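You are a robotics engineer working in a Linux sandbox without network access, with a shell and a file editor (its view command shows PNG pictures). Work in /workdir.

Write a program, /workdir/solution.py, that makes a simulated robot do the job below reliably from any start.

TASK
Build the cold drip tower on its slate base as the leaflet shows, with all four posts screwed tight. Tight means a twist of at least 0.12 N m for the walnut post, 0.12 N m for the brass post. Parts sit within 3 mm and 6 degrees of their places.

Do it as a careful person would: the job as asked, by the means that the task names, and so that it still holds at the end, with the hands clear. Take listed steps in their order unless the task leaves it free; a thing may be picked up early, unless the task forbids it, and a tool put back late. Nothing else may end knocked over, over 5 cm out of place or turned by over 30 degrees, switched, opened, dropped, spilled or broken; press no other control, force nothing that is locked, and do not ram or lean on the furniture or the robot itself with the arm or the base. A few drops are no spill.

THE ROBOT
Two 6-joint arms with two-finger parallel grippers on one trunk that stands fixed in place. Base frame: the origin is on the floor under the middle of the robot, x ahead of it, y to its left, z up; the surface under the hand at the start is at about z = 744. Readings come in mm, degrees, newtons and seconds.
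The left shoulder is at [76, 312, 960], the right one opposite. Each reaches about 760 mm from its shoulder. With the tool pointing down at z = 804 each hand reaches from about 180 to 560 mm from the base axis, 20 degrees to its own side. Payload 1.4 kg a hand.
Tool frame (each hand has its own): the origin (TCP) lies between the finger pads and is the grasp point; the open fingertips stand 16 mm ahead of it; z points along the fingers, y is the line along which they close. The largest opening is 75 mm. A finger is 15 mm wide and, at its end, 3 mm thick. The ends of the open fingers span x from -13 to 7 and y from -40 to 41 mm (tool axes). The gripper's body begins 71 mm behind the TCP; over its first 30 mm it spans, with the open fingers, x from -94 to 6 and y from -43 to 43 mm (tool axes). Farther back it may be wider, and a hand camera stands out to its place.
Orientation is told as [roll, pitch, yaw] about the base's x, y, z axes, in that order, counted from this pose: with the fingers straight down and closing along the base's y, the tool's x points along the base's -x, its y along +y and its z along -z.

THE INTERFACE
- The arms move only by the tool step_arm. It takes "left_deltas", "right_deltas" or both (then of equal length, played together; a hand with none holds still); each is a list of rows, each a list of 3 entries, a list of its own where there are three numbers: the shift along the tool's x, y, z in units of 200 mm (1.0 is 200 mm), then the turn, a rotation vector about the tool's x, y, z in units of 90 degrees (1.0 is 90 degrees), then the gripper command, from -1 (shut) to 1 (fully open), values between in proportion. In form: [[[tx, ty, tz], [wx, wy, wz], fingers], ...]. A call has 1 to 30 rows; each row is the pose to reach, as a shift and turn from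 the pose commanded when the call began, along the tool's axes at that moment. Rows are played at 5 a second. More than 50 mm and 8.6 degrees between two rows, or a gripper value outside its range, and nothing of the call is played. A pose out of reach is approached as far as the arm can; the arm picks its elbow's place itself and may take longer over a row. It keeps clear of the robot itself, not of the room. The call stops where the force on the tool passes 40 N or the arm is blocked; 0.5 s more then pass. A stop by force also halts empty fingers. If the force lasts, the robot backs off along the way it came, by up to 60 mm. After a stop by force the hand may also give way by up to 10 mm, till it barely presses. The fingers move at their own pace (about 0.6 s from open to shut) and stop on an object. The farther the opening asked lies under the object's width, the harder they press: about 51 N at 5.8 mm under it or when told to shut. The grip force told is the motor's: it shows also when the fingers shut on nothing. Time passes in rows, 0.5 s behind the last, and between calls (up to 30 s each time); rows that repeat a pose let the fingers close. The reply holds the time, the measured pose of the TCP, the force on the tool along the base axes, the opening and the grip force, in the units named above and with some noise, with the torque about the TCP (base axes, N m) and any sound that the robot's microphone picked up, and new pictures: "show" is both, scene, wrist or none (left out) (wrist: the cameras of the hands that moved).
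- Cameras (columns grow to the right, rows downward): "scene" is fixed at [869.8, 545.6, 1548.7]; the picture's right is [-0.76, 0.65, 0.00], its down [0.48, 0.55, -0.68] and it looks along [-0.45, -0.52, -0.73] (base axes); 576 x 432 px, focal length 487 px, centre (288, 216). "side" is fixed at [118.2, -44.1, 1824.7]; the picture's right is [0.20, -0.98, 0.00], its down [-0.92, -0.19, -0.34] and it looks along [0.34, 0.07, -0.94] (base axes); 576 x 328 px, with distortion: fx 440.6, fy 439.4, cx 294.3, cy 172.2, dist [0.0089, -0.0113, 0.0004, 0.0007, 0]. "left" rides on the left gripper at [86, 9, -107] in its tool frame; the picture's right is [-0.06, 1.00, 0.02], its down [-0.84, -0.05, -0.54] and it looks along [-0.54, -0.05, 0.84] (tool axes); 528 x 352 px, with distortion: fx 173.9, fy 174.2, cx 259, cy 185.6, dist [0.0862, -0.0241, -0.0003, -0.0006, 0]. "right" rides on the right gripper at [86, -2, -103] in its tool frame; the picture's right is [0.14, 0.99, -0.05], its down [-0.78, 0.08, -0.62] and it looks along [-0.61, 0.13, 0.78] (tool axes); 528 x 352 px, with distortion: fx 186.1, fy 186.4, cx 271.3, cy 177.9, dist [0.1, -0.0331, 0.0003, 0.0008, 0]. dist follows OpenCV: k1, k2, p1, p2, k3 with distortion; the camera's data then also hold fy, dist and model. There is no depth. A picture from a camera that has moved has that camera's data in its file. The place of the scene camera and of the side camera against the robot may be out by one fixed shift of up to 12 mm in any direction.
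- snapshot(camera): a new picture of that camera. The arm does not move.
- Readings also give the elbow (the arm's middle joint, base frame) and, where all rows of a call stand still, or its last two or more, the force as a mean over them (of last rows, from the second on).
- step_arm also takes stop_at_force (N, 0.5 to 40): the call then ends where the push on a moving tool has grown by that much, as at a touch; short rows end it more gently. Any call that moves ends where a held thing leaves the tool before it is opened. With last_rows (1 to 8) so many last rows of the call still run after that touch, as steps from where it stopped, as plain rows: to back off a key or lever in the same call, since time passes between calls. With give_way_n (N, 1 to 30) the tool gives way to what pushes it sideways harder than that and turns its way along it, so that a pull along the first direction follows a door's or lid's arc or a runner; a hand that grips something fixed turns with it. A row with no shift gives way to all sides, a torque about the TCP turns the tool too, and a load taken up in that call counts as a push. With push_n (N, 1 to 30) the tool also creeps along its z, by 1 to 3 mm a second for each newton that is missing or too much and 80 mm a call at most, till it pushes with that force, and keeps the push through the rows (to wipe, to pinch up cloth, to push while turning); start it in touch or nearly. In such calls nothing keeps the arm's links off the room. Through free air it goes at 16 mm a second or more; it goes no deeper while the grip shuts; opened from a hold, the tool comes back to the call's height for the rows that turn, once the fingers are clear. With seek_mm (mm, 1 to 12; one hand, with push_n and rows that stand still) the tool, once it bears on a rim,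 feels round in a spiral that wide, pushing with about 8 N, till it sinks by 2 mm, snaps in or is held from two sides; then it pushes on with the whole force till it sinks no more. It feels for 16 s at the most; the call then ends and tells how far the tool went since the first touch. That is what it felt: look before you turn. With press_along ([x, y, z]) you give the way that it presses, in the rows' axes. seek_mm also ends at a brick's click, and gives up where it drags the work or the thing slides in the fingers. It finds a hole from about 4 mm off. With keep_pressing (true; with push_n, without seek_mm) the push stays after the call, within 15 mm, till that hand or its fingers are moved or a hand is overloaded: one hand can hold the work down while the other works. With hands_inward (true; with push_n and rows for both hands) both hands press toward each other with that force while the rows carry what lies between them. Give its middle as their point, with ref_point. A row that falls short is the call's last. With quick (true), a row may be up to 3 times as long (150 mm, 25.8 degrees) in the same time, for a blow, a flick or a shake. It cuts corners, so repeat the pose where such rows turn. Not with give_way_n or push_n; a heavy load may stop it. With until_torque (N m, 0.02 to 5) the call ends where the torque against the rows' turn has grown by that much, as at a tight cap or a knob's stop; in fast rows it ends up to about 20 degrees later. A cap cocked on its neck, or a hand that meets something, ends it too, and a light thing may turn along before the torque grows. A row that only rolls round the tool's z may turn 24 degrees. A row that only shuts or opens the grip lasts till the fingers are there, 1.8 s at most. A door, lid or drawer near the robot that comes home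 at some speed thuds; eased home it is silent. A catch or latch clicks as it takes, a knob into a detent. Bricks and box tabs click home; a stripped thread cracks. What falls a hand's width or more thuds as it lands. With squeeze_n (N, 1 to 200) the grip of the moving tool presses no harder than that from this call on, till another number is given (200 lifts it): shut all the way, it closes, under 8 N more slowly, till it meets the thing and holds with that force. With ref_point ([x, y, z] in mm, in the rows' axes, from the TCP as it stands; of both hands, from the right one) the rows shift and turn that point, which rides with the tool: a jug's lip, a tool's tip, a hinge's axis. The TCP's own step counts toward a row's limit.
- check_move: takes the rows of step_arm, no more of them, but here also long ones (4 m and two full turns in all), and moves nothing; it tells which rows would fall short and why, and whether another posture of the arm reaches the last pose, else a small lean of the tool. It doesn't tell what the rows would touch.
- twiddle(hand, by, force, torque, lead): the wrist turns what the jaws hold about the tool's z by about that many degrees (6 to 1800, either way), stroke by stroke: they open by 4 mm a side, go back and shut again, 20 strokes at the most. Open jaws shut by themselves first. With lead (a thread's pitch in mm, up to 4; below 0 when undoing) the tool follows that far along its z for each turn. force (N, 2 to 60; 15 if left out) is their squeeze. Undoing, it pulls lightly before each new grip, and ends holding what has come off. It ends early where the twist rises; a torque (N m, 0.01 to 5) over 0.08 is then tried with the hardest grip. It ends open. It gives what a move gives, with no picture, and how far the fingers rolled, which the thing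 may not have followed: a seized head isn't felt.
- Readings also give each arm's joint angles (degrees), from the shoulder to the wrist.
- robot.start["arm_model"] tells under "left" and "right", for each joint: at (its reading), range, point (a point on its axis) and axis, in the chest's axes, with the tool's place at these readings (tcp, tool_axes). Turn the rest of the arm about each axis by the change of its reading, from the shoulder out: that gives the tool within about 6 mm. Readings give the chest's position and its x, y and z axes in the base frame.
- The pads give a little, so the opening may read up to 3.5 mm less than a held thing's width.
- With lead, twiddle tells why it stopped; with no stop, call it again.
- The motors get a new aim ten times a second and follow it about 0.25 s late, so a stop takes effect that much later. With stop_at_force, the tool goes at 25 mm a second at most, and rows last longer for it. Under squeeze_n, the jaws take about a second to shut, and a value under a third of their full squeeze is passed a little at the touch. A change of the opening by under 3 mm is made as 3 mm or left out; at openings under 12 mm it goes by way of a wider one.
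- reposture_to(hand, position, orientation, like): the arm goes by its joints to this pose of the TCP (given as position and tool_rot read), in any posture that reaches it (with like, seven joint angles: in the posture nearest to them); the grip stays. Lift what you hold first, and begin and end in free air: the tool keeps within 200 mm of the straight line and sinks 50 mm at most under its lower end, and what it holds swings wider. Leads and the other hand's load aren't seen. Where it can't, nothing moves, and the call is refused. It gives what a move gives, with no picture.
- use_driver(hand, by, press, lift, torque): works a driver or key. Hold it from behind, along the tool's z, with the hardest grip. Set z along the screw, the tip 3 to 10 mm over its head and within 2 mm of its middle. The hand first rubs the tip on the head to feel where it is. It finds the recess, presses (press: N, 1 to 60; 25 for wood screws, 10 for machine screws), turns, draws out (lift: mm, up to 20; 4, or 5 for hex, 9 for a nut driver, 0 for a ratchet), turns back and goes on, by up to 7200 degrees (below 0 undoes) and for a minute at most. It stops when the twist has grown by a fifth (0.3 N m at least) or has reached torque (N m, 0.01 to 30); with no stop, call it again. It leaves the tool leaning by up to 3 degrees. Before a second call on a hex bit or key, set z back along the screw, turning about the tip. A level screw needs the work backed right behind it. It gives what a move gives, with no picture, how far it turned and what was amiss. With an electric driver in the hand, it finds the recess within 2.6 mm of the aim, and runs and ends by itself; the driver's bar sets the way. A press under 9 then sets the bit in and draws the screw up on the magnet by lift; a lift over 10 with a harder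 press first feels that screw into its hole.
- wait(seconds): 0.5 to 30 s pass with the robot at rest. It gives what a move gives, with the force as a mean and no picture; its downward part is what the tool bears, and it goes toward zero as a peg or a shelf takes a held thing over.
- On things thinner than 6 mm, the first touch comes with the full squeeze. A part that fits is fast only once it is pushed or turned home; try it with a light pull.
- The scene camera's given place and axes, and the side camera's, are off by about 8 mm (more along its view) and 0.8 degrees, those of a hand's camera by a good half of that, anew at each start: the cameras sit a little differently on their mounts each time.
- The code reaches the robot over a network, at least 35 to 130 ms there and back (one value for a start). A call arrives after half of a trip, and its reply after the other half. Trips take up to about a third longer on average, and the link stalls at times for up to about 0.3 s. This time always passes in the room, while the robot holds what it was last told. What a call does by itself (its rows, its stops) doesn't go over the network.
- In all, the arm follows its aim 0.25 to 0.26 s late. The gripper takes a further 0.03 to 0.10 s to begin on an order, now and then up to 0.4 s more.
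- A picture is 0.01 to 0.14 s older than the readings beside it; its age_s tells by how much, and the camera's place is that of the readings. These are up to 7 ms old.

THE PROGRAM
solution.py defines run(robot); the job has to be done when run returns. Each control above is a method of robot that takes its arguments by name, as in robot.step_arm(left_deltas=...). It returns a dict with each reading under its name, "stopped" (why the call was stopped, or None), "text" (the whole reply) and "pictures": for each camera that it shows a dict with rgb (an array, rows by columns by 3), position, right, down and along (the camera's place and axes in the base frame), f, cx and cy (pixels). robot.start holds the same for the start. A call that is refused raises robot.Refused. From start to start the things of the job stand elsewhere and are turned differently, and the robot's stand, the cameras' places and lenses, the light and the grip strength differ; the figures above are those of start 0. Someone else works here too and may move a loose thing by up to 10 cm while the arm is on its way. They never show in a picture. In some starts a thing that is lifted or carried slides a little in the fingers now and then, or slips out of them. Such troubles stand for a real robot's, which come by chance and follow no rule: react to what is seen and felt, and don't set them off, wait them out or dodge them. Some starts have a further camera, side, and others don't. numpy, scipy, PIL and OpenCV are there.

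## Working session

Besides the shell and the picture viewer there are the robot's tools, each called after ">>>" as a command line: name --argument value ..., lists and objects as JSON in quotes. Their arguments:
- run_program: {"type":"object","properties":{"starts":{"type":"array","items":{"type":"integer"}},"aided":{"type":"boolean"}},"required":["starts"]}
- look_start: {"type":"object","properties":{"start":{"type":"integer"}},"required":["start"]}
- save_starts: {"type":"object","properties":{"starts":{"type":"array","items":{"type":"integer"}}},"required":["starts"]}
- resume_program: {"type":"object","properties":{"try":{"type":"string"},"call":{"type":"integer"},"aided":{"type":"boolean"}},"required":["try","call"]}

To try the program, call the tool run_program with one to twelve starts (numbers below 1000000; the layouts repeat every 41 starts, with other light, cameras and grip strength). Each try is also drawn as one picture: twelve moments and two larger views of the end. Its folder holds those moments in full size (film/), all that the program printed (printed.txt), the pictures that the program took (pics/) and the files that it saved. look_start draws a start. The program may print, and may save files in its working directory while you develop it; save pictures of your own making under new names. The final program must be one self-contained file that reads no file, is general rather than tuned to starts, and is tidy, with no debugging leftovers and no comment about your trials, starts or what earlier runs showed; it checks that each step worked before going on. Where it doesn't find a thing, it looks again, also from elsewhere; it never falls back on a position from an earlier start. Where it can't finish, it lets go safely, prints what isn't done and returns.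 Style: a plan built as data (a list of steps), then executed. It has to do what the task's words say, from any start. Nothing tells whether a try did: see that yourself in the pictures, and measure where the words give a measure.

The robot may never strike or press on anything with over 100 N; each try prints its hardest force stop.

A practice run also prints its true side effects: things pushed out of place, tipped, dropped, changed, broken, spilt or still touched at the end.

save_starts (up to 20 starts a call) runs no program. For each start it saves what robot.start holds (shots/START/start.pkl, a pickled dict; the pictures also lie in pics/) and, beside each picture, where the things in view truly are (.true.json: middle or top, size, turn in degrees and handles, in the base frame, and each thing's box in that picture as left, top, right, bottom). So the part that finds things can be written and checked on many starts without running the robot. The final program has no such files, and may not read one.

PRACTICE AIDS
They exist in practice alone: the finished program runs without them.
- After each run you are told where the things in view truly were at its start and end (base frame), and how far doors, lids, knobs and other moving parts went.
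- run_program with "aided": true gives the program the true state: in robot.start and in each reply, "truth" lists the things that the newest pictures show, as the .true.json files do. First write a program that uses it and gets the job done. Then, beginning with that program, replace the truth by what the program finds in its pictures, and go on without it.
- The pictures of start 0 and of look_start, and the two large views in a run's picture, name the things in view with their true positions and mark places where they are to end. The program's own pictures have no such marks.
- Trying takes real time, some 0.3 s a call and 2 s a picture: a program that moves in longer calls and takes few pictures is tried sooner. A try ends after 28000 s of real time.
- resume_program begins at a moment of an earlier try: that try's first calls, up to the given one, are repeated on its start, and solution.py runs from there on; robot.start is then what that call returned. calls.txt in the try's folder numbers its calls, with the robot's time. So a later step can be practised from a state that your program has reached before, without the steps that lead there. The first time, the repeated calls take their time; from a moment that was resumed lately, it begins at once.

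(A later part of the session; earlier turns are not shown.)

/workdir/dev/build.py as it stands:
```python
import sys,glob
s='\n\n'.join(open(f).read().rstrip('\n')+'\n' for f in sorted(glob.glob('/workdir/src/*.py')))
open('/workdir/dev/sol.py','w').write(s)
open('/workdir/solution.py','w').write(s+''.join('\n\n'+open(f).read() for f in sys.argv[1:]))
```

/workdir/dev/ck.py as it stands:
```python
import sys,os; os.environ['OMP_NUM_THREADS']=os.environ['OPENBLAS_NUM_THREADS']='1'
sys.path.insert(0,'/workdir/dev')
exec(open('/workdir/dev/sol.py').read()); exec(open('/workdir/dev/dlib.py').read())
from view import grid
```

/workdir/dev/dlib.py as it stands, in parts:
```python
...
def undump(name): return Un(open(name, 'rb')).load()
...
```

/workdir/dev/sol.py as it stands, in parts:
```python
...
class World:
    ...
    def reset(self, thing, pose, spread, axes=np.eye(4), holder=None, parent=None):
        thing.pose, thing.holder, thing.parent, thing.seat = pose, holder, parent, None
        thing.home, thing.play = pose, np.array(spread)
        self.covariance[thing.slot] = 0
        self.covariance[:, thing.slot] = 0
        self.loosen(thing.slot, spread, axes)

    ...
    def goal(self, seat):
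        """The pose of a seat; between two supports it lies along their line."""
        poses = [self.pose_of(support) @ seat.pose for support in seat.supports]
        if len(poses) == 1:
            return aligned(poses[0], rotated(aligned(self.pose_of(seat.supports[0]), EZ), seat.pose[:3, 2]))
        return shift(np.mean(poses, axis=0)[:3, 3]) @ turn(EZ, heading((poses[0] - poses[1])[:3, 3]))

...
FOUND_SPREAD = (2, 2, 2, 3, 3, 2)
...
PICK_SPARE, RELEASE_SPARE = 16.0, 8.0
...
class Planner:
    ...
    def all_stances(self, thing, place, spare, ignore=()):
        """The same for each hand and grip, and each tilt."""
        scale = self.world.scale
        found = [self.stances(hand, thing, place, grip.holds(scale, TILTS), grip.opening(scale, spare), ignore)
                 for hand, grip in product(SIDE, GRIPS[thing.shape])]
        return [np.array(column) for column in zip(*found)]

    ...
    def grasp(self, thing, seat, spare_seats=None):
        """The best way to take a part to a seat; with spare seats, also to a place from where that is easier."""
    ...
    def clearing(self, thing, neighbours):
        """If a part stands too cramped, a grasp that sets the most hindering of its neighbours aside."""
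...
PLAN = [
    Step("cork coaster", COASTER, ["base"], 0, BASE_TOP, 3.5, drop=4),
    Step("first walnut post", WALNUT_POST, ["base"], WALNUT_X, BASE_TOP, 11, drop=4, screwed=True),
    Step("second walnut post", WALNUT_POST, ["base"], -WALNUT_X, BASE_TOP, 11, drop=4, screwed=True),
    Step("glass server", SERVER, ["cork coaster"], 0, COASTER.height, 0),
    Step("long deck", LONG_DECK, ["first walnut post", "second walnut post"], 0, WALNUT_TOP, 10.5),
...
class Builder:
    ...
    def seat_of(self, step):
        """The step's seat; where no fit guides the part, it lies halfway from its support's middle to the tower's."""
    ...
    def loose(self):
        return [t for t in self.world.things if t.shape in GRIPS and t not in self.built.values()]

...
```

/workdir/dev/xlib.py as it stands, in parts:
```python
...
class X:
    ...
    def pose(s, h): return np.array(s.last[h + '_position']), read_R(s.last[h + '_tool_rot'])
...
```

```bash
cd /workdir && cat src/h_looking.py src/e_motion.py
```

```text
# ----------------------------------------------------------------- looking

# Places in free air from which the left hand surveys the table: x, y, z, azimuth and tilt.
LOOKOUTS = [(270, 440, 945, 0, 0), (400, 450, 940, -20, 5), (490, 400, 940, -60, 10), (480, 260, 940, 0, 20),
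            (520, 330, 940, 60, 15), (370, 250, 940, 40, 0), (260, 250, 940, 0, -5), (260, 60, 940, -10, 0),
            (380, 60, 940, -70, 0), (470, 100, 940, 40, 10), (520, 60, 1000, -30, 45), (450, 150, 1080, -50, 40)]
REST = (260, 460, 1000, 30, 0)
LEAST_SHARE, GONE_SHARE = 0.5, 0.3
NEAR = 140.0


def lookout(hand, x, y, z, azimuth, tilt):
    return tool_pose((x, y * SIDE[hand], z), azimuth * SIDE[hand], tilt)


class Watcher:
    """Brings the hand cameras to where they see something, and keeps the world model true."""

    def __init__(self, world, arms, planner):
        self.world, self.arms, self.planner = world, arms, planner
        self.least_share = LEAST_SHARE
        self.forgotten, self.doubted = [], []

    def route(self, hand, pose):
        return self.planner.route(hand, backward(self.world.stands[hand], pose))

    def go(self, hand, pose, make_way=True):
        """Travel to a pose; if there is no free way, the other arm makes way first."""
        corners = self.route(hand, pose) or self.route(hand, pose)
        if corners:
            self.arms.travel(hand, corners)
        elif make_way:
            self.go(OTHER[hand], lookout(OTHER[hand], *REST), make_way=False)
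            self.go(hand, pose, make_way=False)
        else:
            raise Failed(f"no free way was found for the {hand} arm")

    def park(self, hand):
        rest = lookout(hand, *REST)
        if norm(twist_between(self.arms.tool(hand), rest)) > 45:
            self.go(hand, rest)
        if self.arms.openings[hand] < FULL_OPENING and hand in self.free_hands():
            self.arms.grip(hand, FULL_OPENING)

    def free_hands(self):
        return [hand for hand in SIDE if all(thing.holder != hand for thing in self.world.things)]

    def middle(self, thing):
        return placed(self.world.pose_of(thing, self.arms.postures), EZ * thing.shape.height * self.world.scale / 2)

    def survey(self, shapes):
        views = []
        for hand in sorted(SIDE, key=lambda hand: -self.arms.tool(hand)[2, 3]):
            tool = self.arms.tool(hand)
            self.arms.glide(hand, raised(tool, max(0, 960 - tool[2, 3])), lookout(hand, *REST), step=30)
        for hand, place in product(SIDE, LOOKOUTS + [REST]):
            with suppress(Failed):
                self.arms.glide(hand, lookout(hand, *place), step=35)
            views.append(self.arms.look(hand))
        survey(self.world, views, shapes)
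        self.world.covariance *= 4

    def watch(self, hand, target, eyes, steepness, lowest=75, other_way=()):
        """Bring a camera to see the target, clear of the other hand's way; returns whether that was possible."""
        other = OTHER[hand]
        joints = [self.arms.joints(other)] + [backward(self.world.stands[other], pose) for pose in other_way]
        other_arm = self.planner.balls_at(other, np.array(joints)).reshape(-1, 4)
        for _ in range(3):
            viewpoint = self.planner.viewpoint(hand, target, other_arm, eyes, steepness, lowest)
            corners = viewpoint is not None and self.planner.route(hand, viewpoint)
            if corners:
                self.arms.travel(hand, corners)
                return True
        return False

    def observe(self, hands, wanted):
        """Take pictures and fit the wanted things and their neighbours; returns the shown shares."""
        things = [t for t in self.world.things if t in wanted
                  or norm((self.middle(t) - self.middle(wanted[0]))[:2]) < NEAR + t.shape.radius]
        return track(self.world, [self.arms.look(hand) for hand in hands], things, wanted, self.least_share)

    def expect(self, hands, wanted):
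        """The same, but the wanted things have to be there; returns the least of their shares."""
        shares = self.observe(hands, wanted)
        for thing in wanted:
            if shares.get(thing, 1) < self.least_share - (0.15 if thing.holder or thing.parent else 0):
                raise Missed(thing)
        return min(shares.get(thing, 1) for thing in wanted)

    def examine(self, thing):
        """Look afresh at a thing that has been put on another, from two sides at once."""
        self.world.loosen(thing.slot, (1.5, 1.5, 2, 2, 2, 1))
        hands = []
        for hand in self.free_hands():
            eyes = [(self.arms.tool(side) @ self.world.mounts[side])[:3, 3] for side in SIDE]
            if self.watch(hand, self.middle(thing), eyes, 20):
                hands.append(hand)
        self.expect(hands or self.free_hands(), [thing, thing.parent])

    def gauge(self, thing):
        """Measure from above, from many sides, where a thing stands on the tower."""
        views = self.look_around(self.middle(thing), (80, 60, 70), 130)
        things = [t for t in self.world.things if t.parent or t is self.world.base]
        if not views or track(self.world, views, things, [thing], self.least_share).get(thing, 0) < self.least_share - 0.15:
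            raise Missed(thing)

    def look_around(self, target, steepnesses, lowest):
        views, hands = [], self.free_hands()
        for hand in hands:
            self.park(hand)
        for hand in hands:
            if target[1] * SIDE[hand] > -200 or len(hands) == 1:
                for steepness in steepnesses:
                    if self.watch(hand, target, [view.eye for view in views], steepness, lowest):
                        views.append(self.arms.look(hand))
                self.park(hand)
        return views

    def look_everywhere(self):
        views = []
        for hand in self.free_hands():
            self.park(hand)
        for hand in self.free_hands():
            for place in LOOKOUTS + self.planner.random.uniform(-1, 1, (len(LOOKOUTS), 5)) * (30, 60, 10, 30, 5):
                joints = backward(self.world.stands[hand], lookout(hand, *place))
                if (self.planner.room(hand, joints) > 3
                        and self.planner.clearance(hand, joints, self.planner.tool_balls(hand)) > 1.5 * TRAVEL_GAP):
                    self.go(hand, lookout(hand, *place))
                    views.append(self.arms.look(hand))
            self.park(hand)
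        return views

    def forget(self, thing):
        """Take a thing out of the world; a place that has misled twice is passed over from then on."""
        self.world.things.remove(thing)
        ghost = Thing(thing.shape, self.world.pose_of(thing, self.arms.postures), thing.slot)
        if any(t.shape is ghost.shape and norm((t.pose - ghost.pose)[:3, 3]) < 12 for t in self.forgotten):
            self.world.phantoms.append(ghost)
        self.forgotten.append(ghost)

    def seek(self, shapes, where=None):
        """Look for parts around a place, or all over the table."""
        if where is None:
            views = self.look_everywhere()
        else:
            views = self.look_around(np.r_[where[:2], self.world.table + 30], (75, 45, 60, 45), 170)
        if views and shapes == [BASE]:
            find_base_again(Finder(self.world, views))
        elif views:
            standing = [t for t in self.world.things if not t.holder]
            Adjustment(self.world, views).fit_edges(standing, standing)
            find_parts(Finder(self.world, views), shapes, where)

    def look_across(self, thing, hand):
        """See a lying thing from its side, which shows at which end its foot is."""
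        where, axis, views = self.middle(thing), thing.pose[:3, 2], []
        self.park(OTHER[hand])
        for steepness in (85, 65, 45):
            if self.watch(hand, where, [where + axis], steepness, lowest=100):
                views.append(self.arms.look(hand))
        if views:
            tell_ends(self.world, sorted(views, key=lambda view: abs(unit(view.eye - where) @ axis))[:2], thing)

    def inspect(self, thing, hand, eyes, loose):
        """Whether a part is where it is believed to be; it and its loose neighbours are sought anew if not."""
        where, shares, evidence = self.middle(thing), {}, 0
        least = (LEAST_SHARE + self.least_share) / 2 + (-0.03 if thing.shape.clear or thing.shape.mouth else 0.07)
        for other in loose:
            self.world.loosen(other.slot, (0.7, 0.7, 0.3, 0.1, 0.1, 0.3))
        for looker, steepness in ((hand, 45), (hand, 70), (OTHER[hand], 45), (hand, 45)):
            self.park(OTHER[looker])
            if self.watch(looker, where, eyes, steepness, lowest=100):
                shares = self.observe([looker], [thing])
                eyes = [self.arms.views[looker].eye]
                evidence += max(shares.get(thing, 0) - least, -0.07)
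            if not -0.18 < evidence < 0.1:
                break
        there = evidence > 0
        if there and is_lying(thing.pose) and not thing.seat:
            self.look_across(thing, looker)
        gone = [t for t in loose
                if (not there if t is thing else shares.get(t, 1) < GONE_SHARE and t not in self.doubted)]
        for other in gone:
            self.forget(other)
        if gone:
            known = list(self.world.things)
            self.seek([other.shape for other in gone], where)
            found = [t.shape for t in self.world.things if t not in known]
            kept = [t for t in gone if t is not thing and t.shape not in found]
            self.world.things += kept
            self.doubted += kept
        return there
# ------------------------------------------------------------------ motion

# Of each joint: degrees of friction, bare and per N m of load, of give per N m, and of droop.
BARE_FRICTION = np.array([0.39, 0.35, 0.3, 0.7, 0.84, 0.9])
LOAD_FRICTION = np.array([0, 0.11, 0.11, 0.3, 0.6, 0])
SOFTNESS = np.array([0.7, 0.7, 0.7, 2.9, 5.7, 5.7])
DROOP = np.array([0, 0.25, 0.22, 0, 0, 0])
SHAKE_SIGNS = np.array([1, 1, -1, 1, -1, 1])
MOST_ROWS = 30


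def friction(joints):
    """By how much each joint's command has to lead before the joint moves."""
    return BARE_FRICTION + LOAD_FRICTION * np.abs(gravity_torques(joints))


def bearing(joints, loads):
    """What the commands need more to bear straight down with these loads, told in mm of the arm's give."""
    rise = jacobian(link_frames(np.eye(4), joints))[2]
    return -np.outer(loads, SOFTNESS * rise / (SOFTNESS @ rise ** 2))


def tool_pose(place, azimuth, tilt):
    """The tool at a place, with its fingers tilted from straight down toward the azimuth."""
    return shift(place) @ turn(EZ, azimuth) @ turn(EY, 180 - np.asarray(tilt))


def line_between(start, end, count):
    return twisted(start, np.outer(np.arange(1, count + 1) / count, twist_between(start, end)))


def row_sizes(poses):
    """Each step between the poses, as a share of what one row may do."""
    steps = inverse(poses[:-1]) @ poses[1:]
    return np.maximum(norm(steps[:, :3, 3]) / 50, Rotation.from_matrix(steps[:, :3, :3]).magnitude() / RAD / 8.6)


class Arms:
    """Moves the soft, sticky arms to true poses, and takes their cameras' pictures."""

    def __init__(self, robot, world):
        self.robot, self.world = robot, world
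        self.commands = {hand: read_joints(hand, robot.start) for hand in SIDE}
        self.openings = dict.fromkeys(SIDE, FULL_OPENING)
        self.droops = dict.fromkeys(SIDE, DROOP)
        self.postures = {hand: posture_of(hand, robot.start, self.commands[hand]) for hand in SIDE}
        self.reply, self.views, self.adrift = robot.start, {}, set()

    def joints(self, hand):
        return self.world.true_joints(hand, self.postures[hand])

    def tool(self, hand):
        return self.world.tool(hand, self.postures[hand])

    def offsets(self, hand):
        """How much the true joint angles exceed the readings."""
        return self.world.offsets(hand, self.postures[hand].joints, self.postures[hand].terms)

    def readings_for(self, hand, joints):
        """What the joints read when they truly stand at these angles."""
        return joints - [self.world.offsets(hand, near, error_terms(near, near)) for near in joints - self.offsets(hand)]

    def readings_at(self, hand, poses):
        return self.readings_for(hand, backward(self.world.stands[hand], poses))

    def _note(self, reply):
        self.reply = reply
        self.postures = {hand: posture_of(hand, reply, self.commands[hand]) for hand in SIDE}

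    def _resume(self, hand):
        """After a stop the arms' commands are unknown; set one anew to where its arm is."""
        joints = self.postures[hand].joints
        with suppress(self.robot.Refused):
            reply = self.robot.reposture_to(hand=hand, position=self.reply[hand + "_position"],
                                            orientation=self.reply[hand + "_tool_rot"], like=self.reply[hand + "_joint angles"])
            self.commands[hand] = joints
            self._note(reply)
            self.adrift.remove(hand)

    def _rows(self, hand, commands, openings):
        """The rows for joint commands; those that are just out of reach are drawn toward the last one."""
        commands, fingers = commands.copy(), np.clip(2 * openings / FULL_OPENING - 1, -1, 1).tolist()
        for _ in range(4):
            moves = inverse(forward(STANDS[hand], self.commands[hand])) @ forward(STANDS[hand], commands)
            twists = [twist_between(np.eye(4), move) for move in moves]
            rows = {hand + "_deltas": [[(twist[:3] / 200).tolist(), (twist[3:] / 90).tolist(), value]
                                       for twist, value in zip(twists, fingers)]}
            short = re.search(r"fall short: row (\d[\d, ]*)", self.robot.check_move(**rows)["text"])
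            if not short:
                return rows
            numbers = [int(number) - 1 for number in re.findall(r"\d+", short[1])]
            commands[numbers] += np.clip(commands[-1] - commands[numbers], -0.6, 0.6)
        raise Failed(f"a move of the {hand} arm is out of reach")

    def move(self, hand, commands, opening=None, **options):
        """Send joint commands as rows; a new opening is ordered from the second row on."""
        opening = self.openings[hand] if opening is None else opening
        for side in sorted(self.adrift):
            self._resume(side)
        way = np.array([self.commands[hand], *commands])
        counts = (row_sizes(forward(STANDS[hand], way)) / 0.9).astype(int)
        commands = np.concatenate([np.linspace(a, b, count + 2)[1:] for a, b, count in zip(way, way[1:], counts)])
        for first in range(0, len(commands), MOST_ROWS):
            part = commands[first:first + MOST_ROWS]
            try:
                rows = self._rows(hand, part, np.r_[self.openings[hand], np.full(len(part) - 1, opening)])
                reply = self.robot.step_arm(**rows, **options)
            except self.robot.Refused as refusal:
                raise Failed(f"a move of the {hand} arm was refused: {refusal}") from refusal
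            stopped = reply["stopped"] or ("out of reach" if "out of reach" in reply["text"] else None)
            self.commands[hand], self.openings[hand] = part[-1], opening
            if stopped:
                self.commands, self.adrift = {side: read_joints(side, reply) for side in SIDE}, set(SIDE)
            self._note(reply)
            if stopped:
                raise Failed(f"the {hand} arm was stopped: {stopped}")

    def _leading(self, hand, joints):
        """Commands that run ahead of a way through true joint angles by the joints' friction."""
        anchor, pull, commands = self.postures[hand].joints, np.zeros(6), []
        for reading in self.readings_for(hand, joints):
            moving = np.abs(reading - anchor) > 0.05
            pull, anchor = np.where(moving, np.sign(reading - anchor), pull), np.where(moving, reading, anchor)
            commands.append(reading + pull * friction(reading) - self.droops[hand])
        return commands

    def travel(self, hand, corners, pace=0.62):
        """Go through true joint angles, easing in and out."""
        corners = [self.joints(hand), *corners]
        way = np.concatenate([np.linspace(a, b, 40) for a, b in zip(corners, corners[1:])])
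        gone = np.r_[0, np.cumsum(row_sizes(forward(STANDS[hand], way)) + 1e-6)]
        count = int(gone[-1] / pace) + 3
        speeds = np.minimum(np.minimum(np.arange(count), np.arange(count)[::-1]) + 1, 3)
        marks = np.cumsum(speeds) / speeds.sum() * gone[-1]
        commands = self._leading(hand, np.transpose([np.interp(marks, gone, column) for column in way.T]))
        self.move(hand, commands + commands[-1:])

    def follow(self, hand, poses):
        commands = self._leading(hand, backward(self.world.stands[hand], poses))
        self.move(hand, commands + commands[-1:])

    def glide(self, hand, *poses, step=8.0):
        """Go along straight lines through true poses."""
        way = [self.tool(hand)]
        for pose in poses:
            twist = twist_between(way[-1], pose)
            way.extend(line_between(way[-1], pose, int(max(norm(twist[:3]) / step, norm(twist[3:]) / min(step, 7))) + 1))
        self.follow(hand, np.array(way[1:]))

    def _shake(self, hand, goals, sizes):
        """Go through joint readings with a shake that frees the joints from their friction; returns the miss."""
        shake = np.outer(sizes * np.resize((1, 1, -1, -1), len(sizes)), SHAKE_SIGNS * friction(goals[-1]))
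        self.move(hand, goals - self.droops[hand] + shake)
        return self.postures[hand].joints - goals[-1]

    def settle(self, hand, pose, learning=0.0):
        """Come to rest on a nearby pose; in free air the miss tells how the arm droops."""
        miss = self._shake(hand, self.readings_at(hand, pose[None]), np.r_[np.linspace(2, 0.8, 16), 0])
        self.droops[hand] = self.droops[hand] + learning * np.clip(miss, -0.6, 0.6)

    def lower(self, hand, pose, gap, depth, load=0.0):
        """Sink slowly from `gap` above a pose to `depth` below it; returns the load that the arm then bears down with."""
        count = min(MOST_ROWS - 9, int(gap + depth + load / 2) + 1)
        heights = np.interp(np.arange(count + 9), (-1, count), (gap, -depth))
        goals = self.readings_at(hand, raised(pose, heights))
        self._shake(hand, goals + bearing(goals[0], np.interp(np.arange(count + 9), (-1, 4), (0, load))),
                    np.r_[np.full(count, 1.6), np.linspace(1.5, 0.8, 8), 0])
        return load + depth + (self.tool(hand) - pose)[2, 3]

    def feel(self, hand, pose, gap, depth, radius):
        """The same, but at the pose the hand feels round in a circle with a light load."""
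        rows = np.arange(MOST_ROWS)
        heights = np.interp(rows, (-1, 4, 19, 23), (gap, -1.5, -1.5, -depth))
        circle = turn(EZ, 52 * rows)[:, :3, 0] * np.interp(rows, (5, 12, 19, 22), (0, radius, radius, 0))[:, None]
        goals = self.readings_at(hand, shift(circle) @ raised(pose, heights))
        self._shake(hand, goals + bearing(goals[5], np.interp(rows, (4, 7, 19, 23), (0, 4, 4, 0))),
                    np.interp(rows, (21, 28, 29), (1.6, 0.8, 0)))

    def grip(self, hand, opening, **options):
        """Let the arm rest where it is and move the fingers; returns the opening that they reach."""
        self.move(hand, [self.postures[hand].joints - self.droops[hand]] * 3, opening, **options)
        return self.postures[hand].opening

    def look(self, hand):
        picture = self.robot.snapshot(camera=hand)["pictures"][hand]
        self.views[hand] = view = View(hand, picture, dict(self.postures))
        self.world.aim(view)
        return view
```

```bash
cd /workdir && cat dev/fake.py && cat dev/evt.py && cat dev/dlib.py && cat dev/t66.py && ls runs/024_start168 | head -30
```

```text
"""dry run: ideal arms, no vision"""
import os; os.environ['OMP_NUM_THREADS']=os.environ['OPENBLAS_NUM_THREADS']='1'
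import sys; sys.path.insert(0,'/workdir'); sys.path.insert(0,'/workdir/dev')
os.system('rm -rf /tmp/fake; mkdir /tmp/fake'); os.chdir('/tmp/fake')
import solution as S; sys.modules['sol']=S
from solution import *
from view import load
d=sys.argv[1] if len(sys.argv)>1 else '010_start43'
class Fake:
    Refused=RuntimeError; width=0
    def __init__(s): s.start=load(d)[0]['o']; s.o=dict(s.start); s.T={h:forward(STANDS[h],read_joints(h,s.start)) for h in SIDE}
    def step_arm(s,**kw):
        for h in SIDE:
            if h+'_deltas' in kw:
                r=kw[h+'_deltas']; P=np.array([np.eye(4)]+[twisted(np.eye(4),np.r_[np.array(a)*200,np.array(b)*90]) for a,b,c in r]); assert row_sizes(P).max()<1
                s.T[h]=T=s.T[h]@P[-1]; q=backward(STANDS[h],T)+DROOP; T=forward(STANDS[h],q); k=SIDE[h]; shut=r[-1][2]==-1
                s.o.update({h+'_position':list(T[:3,3]),h+'_tool_rot':Rotation.from_matrix((T@turn(EY,180))[:3,:3]).as_euler('xyz',degrees=True),h+'_joint angles':[-k*q[0],q[1],0,q[2]+90,q[3],k*q[4]+90,-k*q[5]],h+'_gripper_width':s.width if shut else (r[-1][2]+1)*37.5,'stopped':None,'time':s.o['time']+len(r)/5+.6,h+'_torque':[0,0,shut*np.random.rand()]})
        return dict(s.o)
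    def check_move(s,**k): return {'text':'ok'}
    def snapshot(s,camera): return {'pictures':s.start['pictures']}
def fsurvey(w,v,sh):
    w2=pickle.load(open(f'/workdir/tmp/f{d}.pkl','rb'))[0]; w.bare=w.top=w2.top; w.pegs=[]; w.clutter=w2.clutter; w.scale=w2.scale
    for t in w2.things:
        n=w.add(SHAPES[t.shape.name],t.pose,[1]*6)
        if t is w2.base: w.base=n
S.survey=fsurvey; S.track=lambda w,v,th,*a:dict.fromkeys(th,.9); S.overlay=lambda *a:0; S.LAST['S']=__import__('collections').defaultdict(list); S.LIMIT=99; S.checkpoint=lambda *a:0
f=Fake(); hook(Builder,'take',before=lambda b,g:setattr(f,'width',g.grip.width*b.world.scale))
Builder.is_seated=lambda b,t,s,p=0:b.misfit(t,s)[0]<3
S.run(f)
EV = []; DEPTH = [0]
def tid(t): return t and t.slot.start
def top(owner, name, make):
    old = globals()[name] if owner is None else getattr(owner, name)
    def new(*a, **k):
        DEPTH[0] += 1
        try: r = old(*a, **k)
        finally: DEPTH[0] -= 1
        if not DEPTH[0]: EV.append((name, TAP.n, make(r, *a, **k)))
        return r
    if owner is None: globals()[name] = new
    else: setattr(owner, name, new)
hook(None, 'posture_of', lambda r, m, h, o, c, *a: setattr(r, 'raw', (TAP.n if TAP else 0, r.joints, r.opening, c)))
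hook(Arms, 'look', lambda v, m, *a: setattr(v, 'raw', (v.hand, sum(n == 'snapshot' for n, _, _ in TAP.log) - 1, {h: p.raw for h, p in v.postures.items()})))
def _things(w): return [(tid(t), t.shape.name, t.pose, t.holder, tid(t.parent), t.seat is not None) for t in w.things]
top(None, 'survey', lambda r, w, V, sh: ([v.raw for v in V], _things(w)))
top(None, 'track', lambda r, w, V, th, wanted, least: ([v.raw for v in V], [tid(t) for t in th], [tid(t) for t in wanted], least, {tid(t): s for t, s in r.items()}, _things(w), TAP.truth))
top(None, 'find_parts', lambda r, f, sh, where=None: ([v.raw for v in f.views], [s.name for s in sh], where, _things(f.world)))
top(None, 'find_base_again', lambda r, f: ([v.raw for v in f.views],))
top(None, 'tell_ends', lambda r, w, V, t: ([v.raw for v in V], tid(t)))
top(World, 'reset', lambda r, w, t, pose, spread, axes=np.eye(4), holder=None, parent=None: (tid(t), pose, spread, axes, holder, tid(parent)))
top(World, 'loosen', lambda r, w, slot, spread, axes=np.eye(4): (slot.start, spread, axes))
import pickle, time, traceback, os, glob
np.set_printoptions(precision=2, suppress=True, linewidth=200)
class Tap:
    def __init__(s, robot):
        s.r = robot; s.start = robot.start; s.Refused = robot.Refused; s.n = 0; s.log = []; s.t = robot.start['time']; s.truth = robot.start.get('truth')
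    def __getattr__(s, name):
        f = getattr(s.r, name)
        def call(**kw):
            o = f(**kw); s.n += 1; s.t = o.get('time', s.t); s.truth = o.get('truth') or s.truth
            s.log.append((name, kw, {k: v for k, v in o.items() if k != 'pictures'}))
            if name == 'check_move' and 'short' in o['text']: say('SHORT', o['text'][:160])
            return o
        return call
SHAPES = {s.name: s for s in list(globals().values()) if isinstance(s, Shape)}
class Pk(pickle.Pickler):
    def persistent_id(s, o):
        if isinstance(o, Shape): return 'S' + o.name
        if isinstance(o, Tap): return 'T'
        if isinstance(o, type) and o.__module__ == Shape.__module__ and globals().get(o.__name__) is o: return 'C' + o.__name__
class Un(pickle.Unpickler):
    def persistent_load(s, k): return SHAPES[k[1:]] if k[0] == 'S' else globals()[k[1:]] if k[0] == 'C' else TAP
TAP = None
def dump(o, name):
    with open(name, 'wb') as f: Pk(f).dump(o)
def undump(name): return Un(open(name, 'rb')).load()
def say(*a): TAP and print(f'[{TAP.n} {TAP.t:.0f}s]', *[round(float(x), 3) if isinstance(x, (float, np.floating)) else x for x in a], file=open('say.txt', 'a'), flush=True)
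def overlay(S, name):
    views = list({id(s.view): s.view for l in S.values() for s in l}.values())
    for v in views:
        im = cv2.resize(v.rgb, None, fx=3, fy=3, interpolation=cv2.INTER_CUBIC)
        for l in S.values():
            for s in l:
                if s.view is v:
                    for p, q in zip(s.pixels + s.normals * s.moved[:, None], s._matches(s.moved, .8).max(1)):
                        cv2.circle(im, tuple(np.rint((p + .5) * 3 - .5).astype(int).tolist()), 1, (0, 255, 0) if q > .3 else (255, 0, 255), -1)
        cv2.imwrite(f'{name}{v.hand[0]}.jpg', im[::-1, ::-1, ::-1], [1, 80])
LAST = {}
def nm(t): return t.shape.name.replace(' ', '_')
def hook(owner, name, after=None, before=None):
    old = globals()[name] if owner is None else getattr(owner, name)
    def new(*a, **k):
        memo = before(*a, **k) if before else None
        r = old(*a, **k)
        if after: after(r, memo, *a, **k)
        return r
    if owner is None: globals()[name] = new
    else: setattr(owner, name, new)
hook(None, 'shown_shares', before=lambda S, *a, **k: LAST.update(S=S))
def _obs(r, m, W, hands, wanted):
    overlay(LAST['S'], f'o{TAP.n:04d}')
    say(' obs', ''.join(h[0] for h in hands), ' '.join(f'{nm(t)}={r.get(t, -1):.2f}' for t in wanted), '|', ' '.join(f'{nm(t)}={v:.2f}' for t, v in r.items() if t not in wanted), 'upd', twist_between(m, wanted[0].pose).round(1), 's', W.world.scale)
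hook(Watcher, 'observe', _obs, lambda W, hands, wanted: wanted[0].pose)
def _mis(r, m, b, t, seat):
    R = b.world.goal(seat); p = inverse(R) @ b.world.pose_of(t, b.arms.postures); key = (TAP.n, round(r[0], 2))
    if r[0] < 30 and LAST.get('m') != key: say('  MISFIT', nm(t), 'held' if t.holder else 'free', rotated(R, p[:3, 3]).round(1), 'askew', round(r[2], 1), 'entry', round(seat.entry, 1))
    LAST['m'] = key
hook(Builder, 'misfit', _mis)
hook(Arms, 'settle', lambda r, m, A, h, pose, learning=0: say(' settle', h[0], twist_between(pose, A.tool(h)).round(1), 'miss', A.droops[h]))
for _n in ('lower', 'feel'): hook(Arms, _n, lambda r, m, A, h, pose, gap, depth, c=0, _n=_n: say('', _n, h[0], round(depth, 1), c, twist_between(raised(pose, -depth), A.tool(h)).round(1), A.postures[h].opening))
hook(Watcher, 'gauge', lambda r, m, W, t: (overlay(LAST['S'], f'o{TAP.n:04d}'), say('GAUGE', t.pose[:3, 3], t.parent.pose[:3, 3], [(s.view.hand[0], f'{s.support:.2f}', round(90 - np.degrees(np.arccos(unit(s.view.eye - W.middle(t))[2])))) for s in LAST['S'][t]])))
hook(Watcher, 'examine', before=lambda W, t: say('EXAMINE', nm(t)))
hook(Arms, 'grip', lambda r, m, A, h, o, **k: say(' grip', h[0], o, k, '->', r, A.reply[h + '_finger_force']) if o == 0 else 0)
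hook(Arms, 'follow', lambda r, m, A, h, poses: say(' follow', h[0], len(poses), twist_between(poses[-1], A.tool(h)).round(1), 'tz', A.reply[h + '_torque'][2]))
hook(Arms, 'travel', lambda r, m, A, h, c: say(' travel', h[0], len(c), A.tool(h)[:3, 3].round(), twist_between(forward(A.world.stands[h], c[-1]), A.tool(h)).round(1)))
hook(Planner, 'grasp', lambda g, m, P, t, seat, sp=None: sp is not None and say(' plan', nm(t), P.world.pose_of(t)[:3, 3].round(), 'lean', round(lean(P.world.pose_of(t))), g.hand, 'tilt', round(heading(-g.way[0][2, [2, 0]])), 'grip', GRIPS[t.shape].index(g.grip), 'merit', round(g.merit, 1), 'RELAY' * (g.seat is not seat)))
hook(Planner, 'clearing', lambda g, m, P, t, N: g and say('ASIDE', nm(g.thing), g.hand, P.world.goal(g.seat)[:3, 3].round(), g.merit))
hook(Planner, 'sweep', lambda r, m, *a: say(' sweep', r[0], len(r[1]) * 8 - 8, 180 - lean(r[1][0])))
hook(Watcher, 'seek', lambda r, m, W, sh, where=None: say('SEEK', [s.name for s in sh], where, '->', [(nm(t), t.pose[:3, 3].round(), round(lean(t.pose))) for t in W.world.things if t not in m]), lambda W, *a: list(W.world.things))
hook(Builder, 'recover', before=lambda b, f: say('FAILED', f[-1], 'in', '>'.join(x.name for x in traceback.extract_tb(f[-1].__traceback__) if x.name != 'new')))
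hook(Builder, 'carry_out', lambda r, m, b, s: say('DONE', s.name, round(TAP.t - m), 's'), lambda b, s: (checkpoint(b, s), say('STEP', s.name), TAP.t)[2])
hook(None, 'tell_ends', lambda r, m, w, V, t: say('ENDS', nm(t), [round(abs(unit(v.eye - m[:3, 3]) @ m[:3, 2]), 2) for v in V], 'same' if m[:3, 2] @ t.pose[:3, 2] > 0 else 'FLIPPED'), lambda w, V, t: t.pose)
hook(Builder, 'set_down', before=lambda b: say('SETDOWN'))
def save_all():
    pickle.dump(TAP.log, open('calls.pkl', 'wb')); pickle.dump(TAP.start, open('start.pkl', 'wb'))
    if 'EV' in globals(): pickle.dump(EV, open('events.pkl', 'wb'))
def key_of(o): return '_'.join(str(round(x / 4)) for x in o['left_position'] + o['right_position'])
def checkpoint(b, step):
    b.next = PLAN.index(step); dump(b, f'c{TAP.n:04d}.pkl'); o = b.arms.reply
    print(TAP.n, TAP.t, *o['left_position'], *o['right_position'], file=open('index.txt', 'a'))
def boot(robot):
    global TAP
    TAP = Tap(robot); o = robot.start
    if o['time'] > 1:
        for f in sorted(glob.glob('/workdir/runs/*/index.txt'))[::-1]:
            for row in np.loadtxt(f, ndmin=2):
                if abs(row[1] - o['time']) < 35 and norm(row[2:] - (o['left_position'] + o['right_position'])) < 2:
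                    TAP.n = int(row[0]); say('resumed', f); return undump(f'{f[:-9]}c{TAP.n:04d}.pkl')
    b = Builder(TAP); b.begin(); b.next = 0; say('scale', b.world.scale, len(b.world.things)); return b
def main(b):
    try:
        for step in PLAN[b.next:LIMIT]: b.carry_out(step)
    except Failed as f: print('STOPPED', step.name, f); say('STOPPED', f)
    b.finish()
LIMIT = 99
def run(robot):
    t0 = time.time()
    try: main(boot(robot))
    except Exception: traceback.print_exc(limit=-3, file=__import__('sys').stdout); say('CRASH', traceback.format_exc())
    say('END real', round(time.time() - t0), 'cpu', round(time.process_time())); save_all()
"""which constraint binds for a pick"""
from ck import *
for k in sys.argv[2:]:
    b=undump(sorted(glob.glob(f'/workdir/runs/*start{k}/c0*.pkl'))[0]); w,P=b.world,b.planner; t=[t for t in w.things if t.shape.name==sys.argv[1]][0]; print(k,t.pose[:3,3],w.scale,w.stands['right'][:3,3],b.arms.offsets('right'),w.table)
    g=GRIPS[t.shape][0]; TI=np.arange(-90,91,6); AZ=np.arange(-180,180,5)
    for h in SIDE:
        balls=P.tool_balls(h,g.opening(w.scale,PICK_SPARE)); tools=t.pose@turn(EZ,AZ-heading(t.pose[:,0]))@g.holds(w.scale,TI)[:,None]
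        J=backward(w.stands[h],np.concatenate([way_out(tools,t.pose,None),backed(tools[:,:,None],(BACK/2,BACK))],axis=2)); room=P.room(h,J); ok=room[...,0]>0; I=np.argwhere(ok); J=J[ok]; room=room[ok]
        if not len(J): continue
        c=P.clearance(h,J,balls,ignore=[t],grazing=True); things=P.gaps(P.balls_at(h,J,balls),ignore=[t],grazing=True)
        def body(a): B=arm_balls(link_frames(STANDS[h],a),balls)[3:]; d=depth_outside(ROBOT_SOLIDS,B[:,:3])-B[:,3:]; i=np.unravel_index(d.argmin(),d.shape); return f'{d.min():.0f}@ball{i[0]-8}/{len(balls)}s{i[1]}'
        for i in np.argsort(-np.minimum(c[:,0],room[:,0]))[:5]: print(' ',h,'tilt',TI[I[i,0]],'az',AZ[I[i,1]],'J',J[i,0].round(),'room',room[i].round(),'c',c[i].round(),'th',things[i].min().round(),body(J[i,0]),body(J[i,0]-b.arms.offsets(h)))
c0082.pkl
calls.pkl
calls.txt
events.pkl
film
film.png
index.txt
o0085l.jpg
o0088l.jpg
o0091l.jpg
o0094l.jpg
o0097l.jpg
o0100l.jpg
o0103l.jpg
o0106l.jpg
o0109l.jpg
o0112l.jpg
o0115l.jpg
o0118l.jpg
o0121l.jpg
o0124l.jpg
o0127l.jpg
o0130l.jpg
o0133l.jpg
o0136l.jpg
pics
printed.txt
say.txt
solution.py
start.pkl
```

```bash
cd /workdir && sed -i 's/lambda b,t,s,p=0:/lambda b,t,s,p=0,k=1:/' dev/fake.py && cat dev/ck.py && cat > dev/t70.py <<'E'
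"""clearing on first checkpoints"""
from ck import *
import time
for k in sys.argv[2:]:
    b=undump(sorted(glob.glob(f'/workdir/runs/*start{k}/c0*.pkl'))[0]); w,P=b.world,b.planner
    t=[t for t in w.things if t.shape.name==sys.argv[1]][0]
    print(k,t.pose[:3,3]); t0=time.time()
    N=[x for x in b.loose() if x is not t]
    print('ease',P.all_stances(t,None,PICK_SPARE)[0].max(),P.all_stances(t,None,PICK_SPARE,N)[0].max())
    g=P.clearing(t,N)
    print(time.time()-t0, g and (g.thing.shape.name,g.thing.pose[:3,3],g.hand,w.goal(g.seat)[:3,3],g.merit))
    if g:
        w.reset(g.thing,w.goal(g.seat),FOUND_SPREAD)
        print('then',P.all_stances(t,None,PICK_SPARE)[0].max(), P.grasp(t,b.seat_of(PLAN[0]),[]).merit, P.clearing(t,N))
E
python3 dev/build.py && cd dev && python3 t70.py "cork coaster" 168 173
```

```text
import sys,os; os.environ['OMP_NUM_THREADS']=os.environ['OPENBLAS_NUM_THREADS']='1'
sys.path.insert(0,'/workdir/dev')
exec(open('/workdir/dev/sol.py').read()); exec(open('/workdir/dev/dlib.py').read())
from view import grid
168 [ 207.38 -191.96  745.11]
ease -inf -6.16253422513719
5.372315406799316 ('amber glass', array([ 290.19, -188.29,  745.97]), 'right', array([ 548.67, -294.38,  735.64]), np.float64(-7.575026504047287))
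then -8.8758362462632 -32.034127055238784 None
173 [ 199.25 -280.31  741.27]
ease -inf -5.796414753655732
3.951533794403076 ('amber glass', array([ 291.07, -286.9 ,  740.78]), 'right', array([ 546.58, -468.3 ,  731.84]), np.float64(-8.590262959717577))
then -6.5820634066312484 -28.139398450457513 None
```

```bash
cd /workdir && python3 dev/build.py dev/dlib.py dev/evt.py && cd dev && time python3 fake.py; grep -E "FAIL|CRASH|STOP|END|SEEK|SETD|ASIDE|DONE" /tmp/fake/say.txt
```

```text
[133 130s] DONE cork coaster 59 s
[269 281s] DONE first walnut post 151 s
[368 387s] DONE second walnut post 106 s
[449 489s] DONE glass server 102 s
[502 551s] DONE long deck 62 s
[603 654s] DONE first brass post 103 s
[702 756s] DONE second brass post 102 s
[753 813s] DONE lower seat ring 57 s
[806 876s] DONE amber glass 63 s
[938 1023s] DONE white filter 147 s
[989 1082s] DONE drip spreader 60 s
[1044 1145s] DONE short deck 63 s
[1093 1204s] DONE upper seat ring 59 s
[1148 1265s] DONE blue glass 61 s
[1207 1333s] DONE drip nozzle 68 s
[1256 1394s] DONE walnut cover 61 s
[1366 1522s] DONE first finial 128 s
[1421 1586s] DONE second finial 64 s
[1427 1596s] END real 164 cpu 161
real	2m45.303s
user	2m39.449s
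sys	0m1.396s
```

```bash
cd /workdir && rm -rf tmp/src_c12a && cp -r src tmp/src_c12a && df -h /workdir | tail -1 && free -m
```

```text
/dev/vda        252G   18G   64G  22% /
               total        used        free      shared  buff/cache   available
Mem:            3984         388        3379          13         512        3596
Swap:              0           0           0
```

>>> run_program --starts '[209,214,219,235,242,243,244,215,225,228]' --aided true

```text
start 209: the simulator could not run this start; take another

start 214: the simulator could not run this start; take another

start 219: the simulator could not run this start; take another

start 235: the simulator could not run this start; take another

start 242: the simulator could not run this start; take another

start 243: the simulator could not run this start; take another

start 244: the simulator could not run this start; take another

start 215: the simulator could not run this start; take another

start 225: the simulator could not run this start; take another

start 228: the simulator could not run this start; take another
```

```bash
cd /workdir && ls -dt runs/* | head -12 && free -m && ps aux --sort=-%mem | head -8; ls runs/025* 2>/dev/null | head -20; dmesg 2>/dev/null | tail -5
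```

```text
runs/025_start228
runs/025_start214
runs/025_start219
runs/025_start243
runs/025_start242
runs/025_start209
runs/025_start225
runs/025_start215
runs/025_start244
runs/025_start235
runs/024_start204
runs/024_start200
               total        used        free      shared  buff/cache   available
Mem:            3984         449        2541          13        1289        3535
Swap:              0           0           0
USER       PID %CPU %MEM    VSZ   RSS TTY      STAT START   TIME COMMAND
root         1  0.6  0.3  67728 15488 ?        S<Ll 07:48   5:58 /process_api --firecracker-init --addr 0.0.0.0:2024 --max-ws-buffer-size 32768 --block-local-connections --log-vsock-port 5002 --control-vsock-port 5001 --listen-vsock-port 2024 --tcp-readiness-only --auth-required
agent     5135  0.0  0.1   7112  4244 ?        R    22:32   0:00 ps aux --sort=-%mem
agent      450  0.0  0.0   6196  3704 ?        Ss   07:48   0:01 bash /dev/fd/3
agent     5128  0.0  0.0   6196  3456 ?        S    22:32   0:00 bash /dev/fd/3
agent     5136  0.0  0.0   7696  3196 ?        S    22:32   0:00 head -8
agent     5129  0.0  0.0   5936  2968 ?        S    22:32   0:00 bash /dev/fd/3
runs/025_start209:
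c0082.pkl
c0131.pkl
c0389.pkl
c0601.pkl
c0700.pkl
c0754.pkl
index.txt
o0085r.jpg
o0090r.jpg
o0095r.jpg
o0106r.jpg
o0109l.jpg
o0113l.jpg
o0113r.jpg
o0117l.jpg
o0117r.jpg
o0121l.jpg
o0121r.jpg
o0125l.jpg
```

```bash
cd /workdir && for d in runs/025_*; do echo "== $d $(stat -c %y $d/say.txt | cut -c12-19) $(ls $d | grep -vE '^o[0-9]|^c0|^c1' | tr '\n' ' ')"; grep -E "FAIL|CRASH|STOP|END|SEEK|SETD|ASIDE" $d/say.txt | cut -c1-220; grep -c DONE $d/say.txt; tail -1 $d/say.txt | cut -c1-160; done
```

```text
== runs/025_start209 22:31:06 index.txt pics printed.txt say.txt solution.py 
5
[876 1452s]  follow r 3 [ 1.4  0.7  1.4  0.4 -0.2  0.1] tz 0.09
== runs/025_start214 22:31:09 index.txt pics printed.txt say.txt solution.py 
[87 82s] ASIDE amber_glass right [ 496. -511.  731.] -8.45
[176 242s] SETDOWN
[216 299s] FAILED the cork coaster is not seen where it should be in carry_out>bring>take>expect
[259 380s] SEEK ['cork coaster'] [252.43 -51.82 736.3 ] -> [('cork_coaster', array([ 198., -110.,  731.]), 0)]
5
[913 1449s]  obs r brass_post=0.58 long_deck=0.88 | slate_base=0.86 board=0.85 short_deck=0.86 glass_server=0.48 cork_coaster=0.48 upd [-0.1 -0.1 -0.1 -0.1 -0. 
== runs/025_start215 22:31:07 index.txt pics printed.txt say.txt solution.py 
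[103 111s] SEEK ['amber glass'] [ 312.67 -237.54  761.2 ] -> [('amber_glass', array([ 404., -248.,  756.]), 0)]
5
[899 1376s]  follow r 11 [ 0.5 -0.9  2.7  0.3 -0.2  0.5] tz 0.13
== runs/025_start219 22:31:09 index.txt pics printed.txt say.txt solution.py 
[94 98s] FAILED a move of the left arm is out of reach in carry_out>bring>take>glide>follow>move>_rows
5
[861 1379s]  obs r brass_post=0.85 long_deck=0.84 | slate_base=0.94 board=0.81 walnut_post=0.71 walnut_post=0.93 short_deck=0.83 cork_coaster=0.81 glass_server=
== runs/025_start225 22:31:07 index.txt pics printed.txt say.txt solution.py 
[97 97s] FAILED the cork coaster is not seen where it should be in carry_out>bring>take>expect
[127 150s] SEEK ['cork coaster'] [ 300.99 -162.33  763.92] -> [('cork_coaster', array([ 350., -179.,  759.]), 0)]
5
[917 1359s]  grip r 0 {'squeeze_n': 17} -> 18.4 18.2
== runs/025_start228 22:31:09 index.txt pics printed.txt say.txt solution.py 
[152 178s] SEEK ['brass post'] [503.76 298.07 810.93] -> [('brass_post', array([482., 403., 757.]), 0)]
[358 532s] FAILED the left arm was stopped: stopped in row 11 (left hand): the held thing left the tool; the commanded pose is now the measured one in carry_out>bring>lift>glide>follow>move
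[382 566s] SEEK ['walnut post'] [477.38 264.34 853.47] -> [('walnut_post', array([479., 265., 757.]), 0)]
5
[906 1394s]  obs l brass_post=0.86 long_deck=0.86 | slate_base=0.90 board=0.83 board=0.94 walnut_post=0.87 short_deck=0.96 cork_coaster=0.93 glass_server=0.54 w
== runs/025_start235 22:31:08 index.txt pics printed.txt say.txt solution.py 
[566 917s] SEEK ['white filter'] [ 426.28 -129.17  784.68] -> [('white_filter', array([ 328., -227.,  752.]), 0)]
5
[868 1398s]  follow l 12 [-1.7 -2.5  0.6 -0.5  0.1  0.2] tz 0.08
== runs/025_start242 22:31:08 index.txt pics printed.txt say.txt solution.py 
[629 991s] FAILED the glass server does not sit in its place in carry_out>bring
[659 1050s] FAILED the glass server does not sit in its place in carry_out>bring
[734 1177s] FAILED the glass server does not sit in its place in carry_out>bring
5
[879 1410s]  follow r 3 [ 1.2 -3.3 -0.3 -0.3  0.  -0.2] tz 0.11
== runs/025_start243 22:31:06 index.txt pics printed.txt say.txt solution.py 
6
[940 1431s]  obs r brass_post=0.94 | board=0.96 short_deck=1.00 upd [ 0.2 -0.  -0.6 -0.   0.4  0. ] s 1.015
== runs/025_start244 22:31:05 index.txt pics printed.txt say.txt solution.py 
5
[894 1406s]  follow l 10 [ 2.  -1.3  2.4 -0.5 -0.2  1.2] tz 0.3
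```

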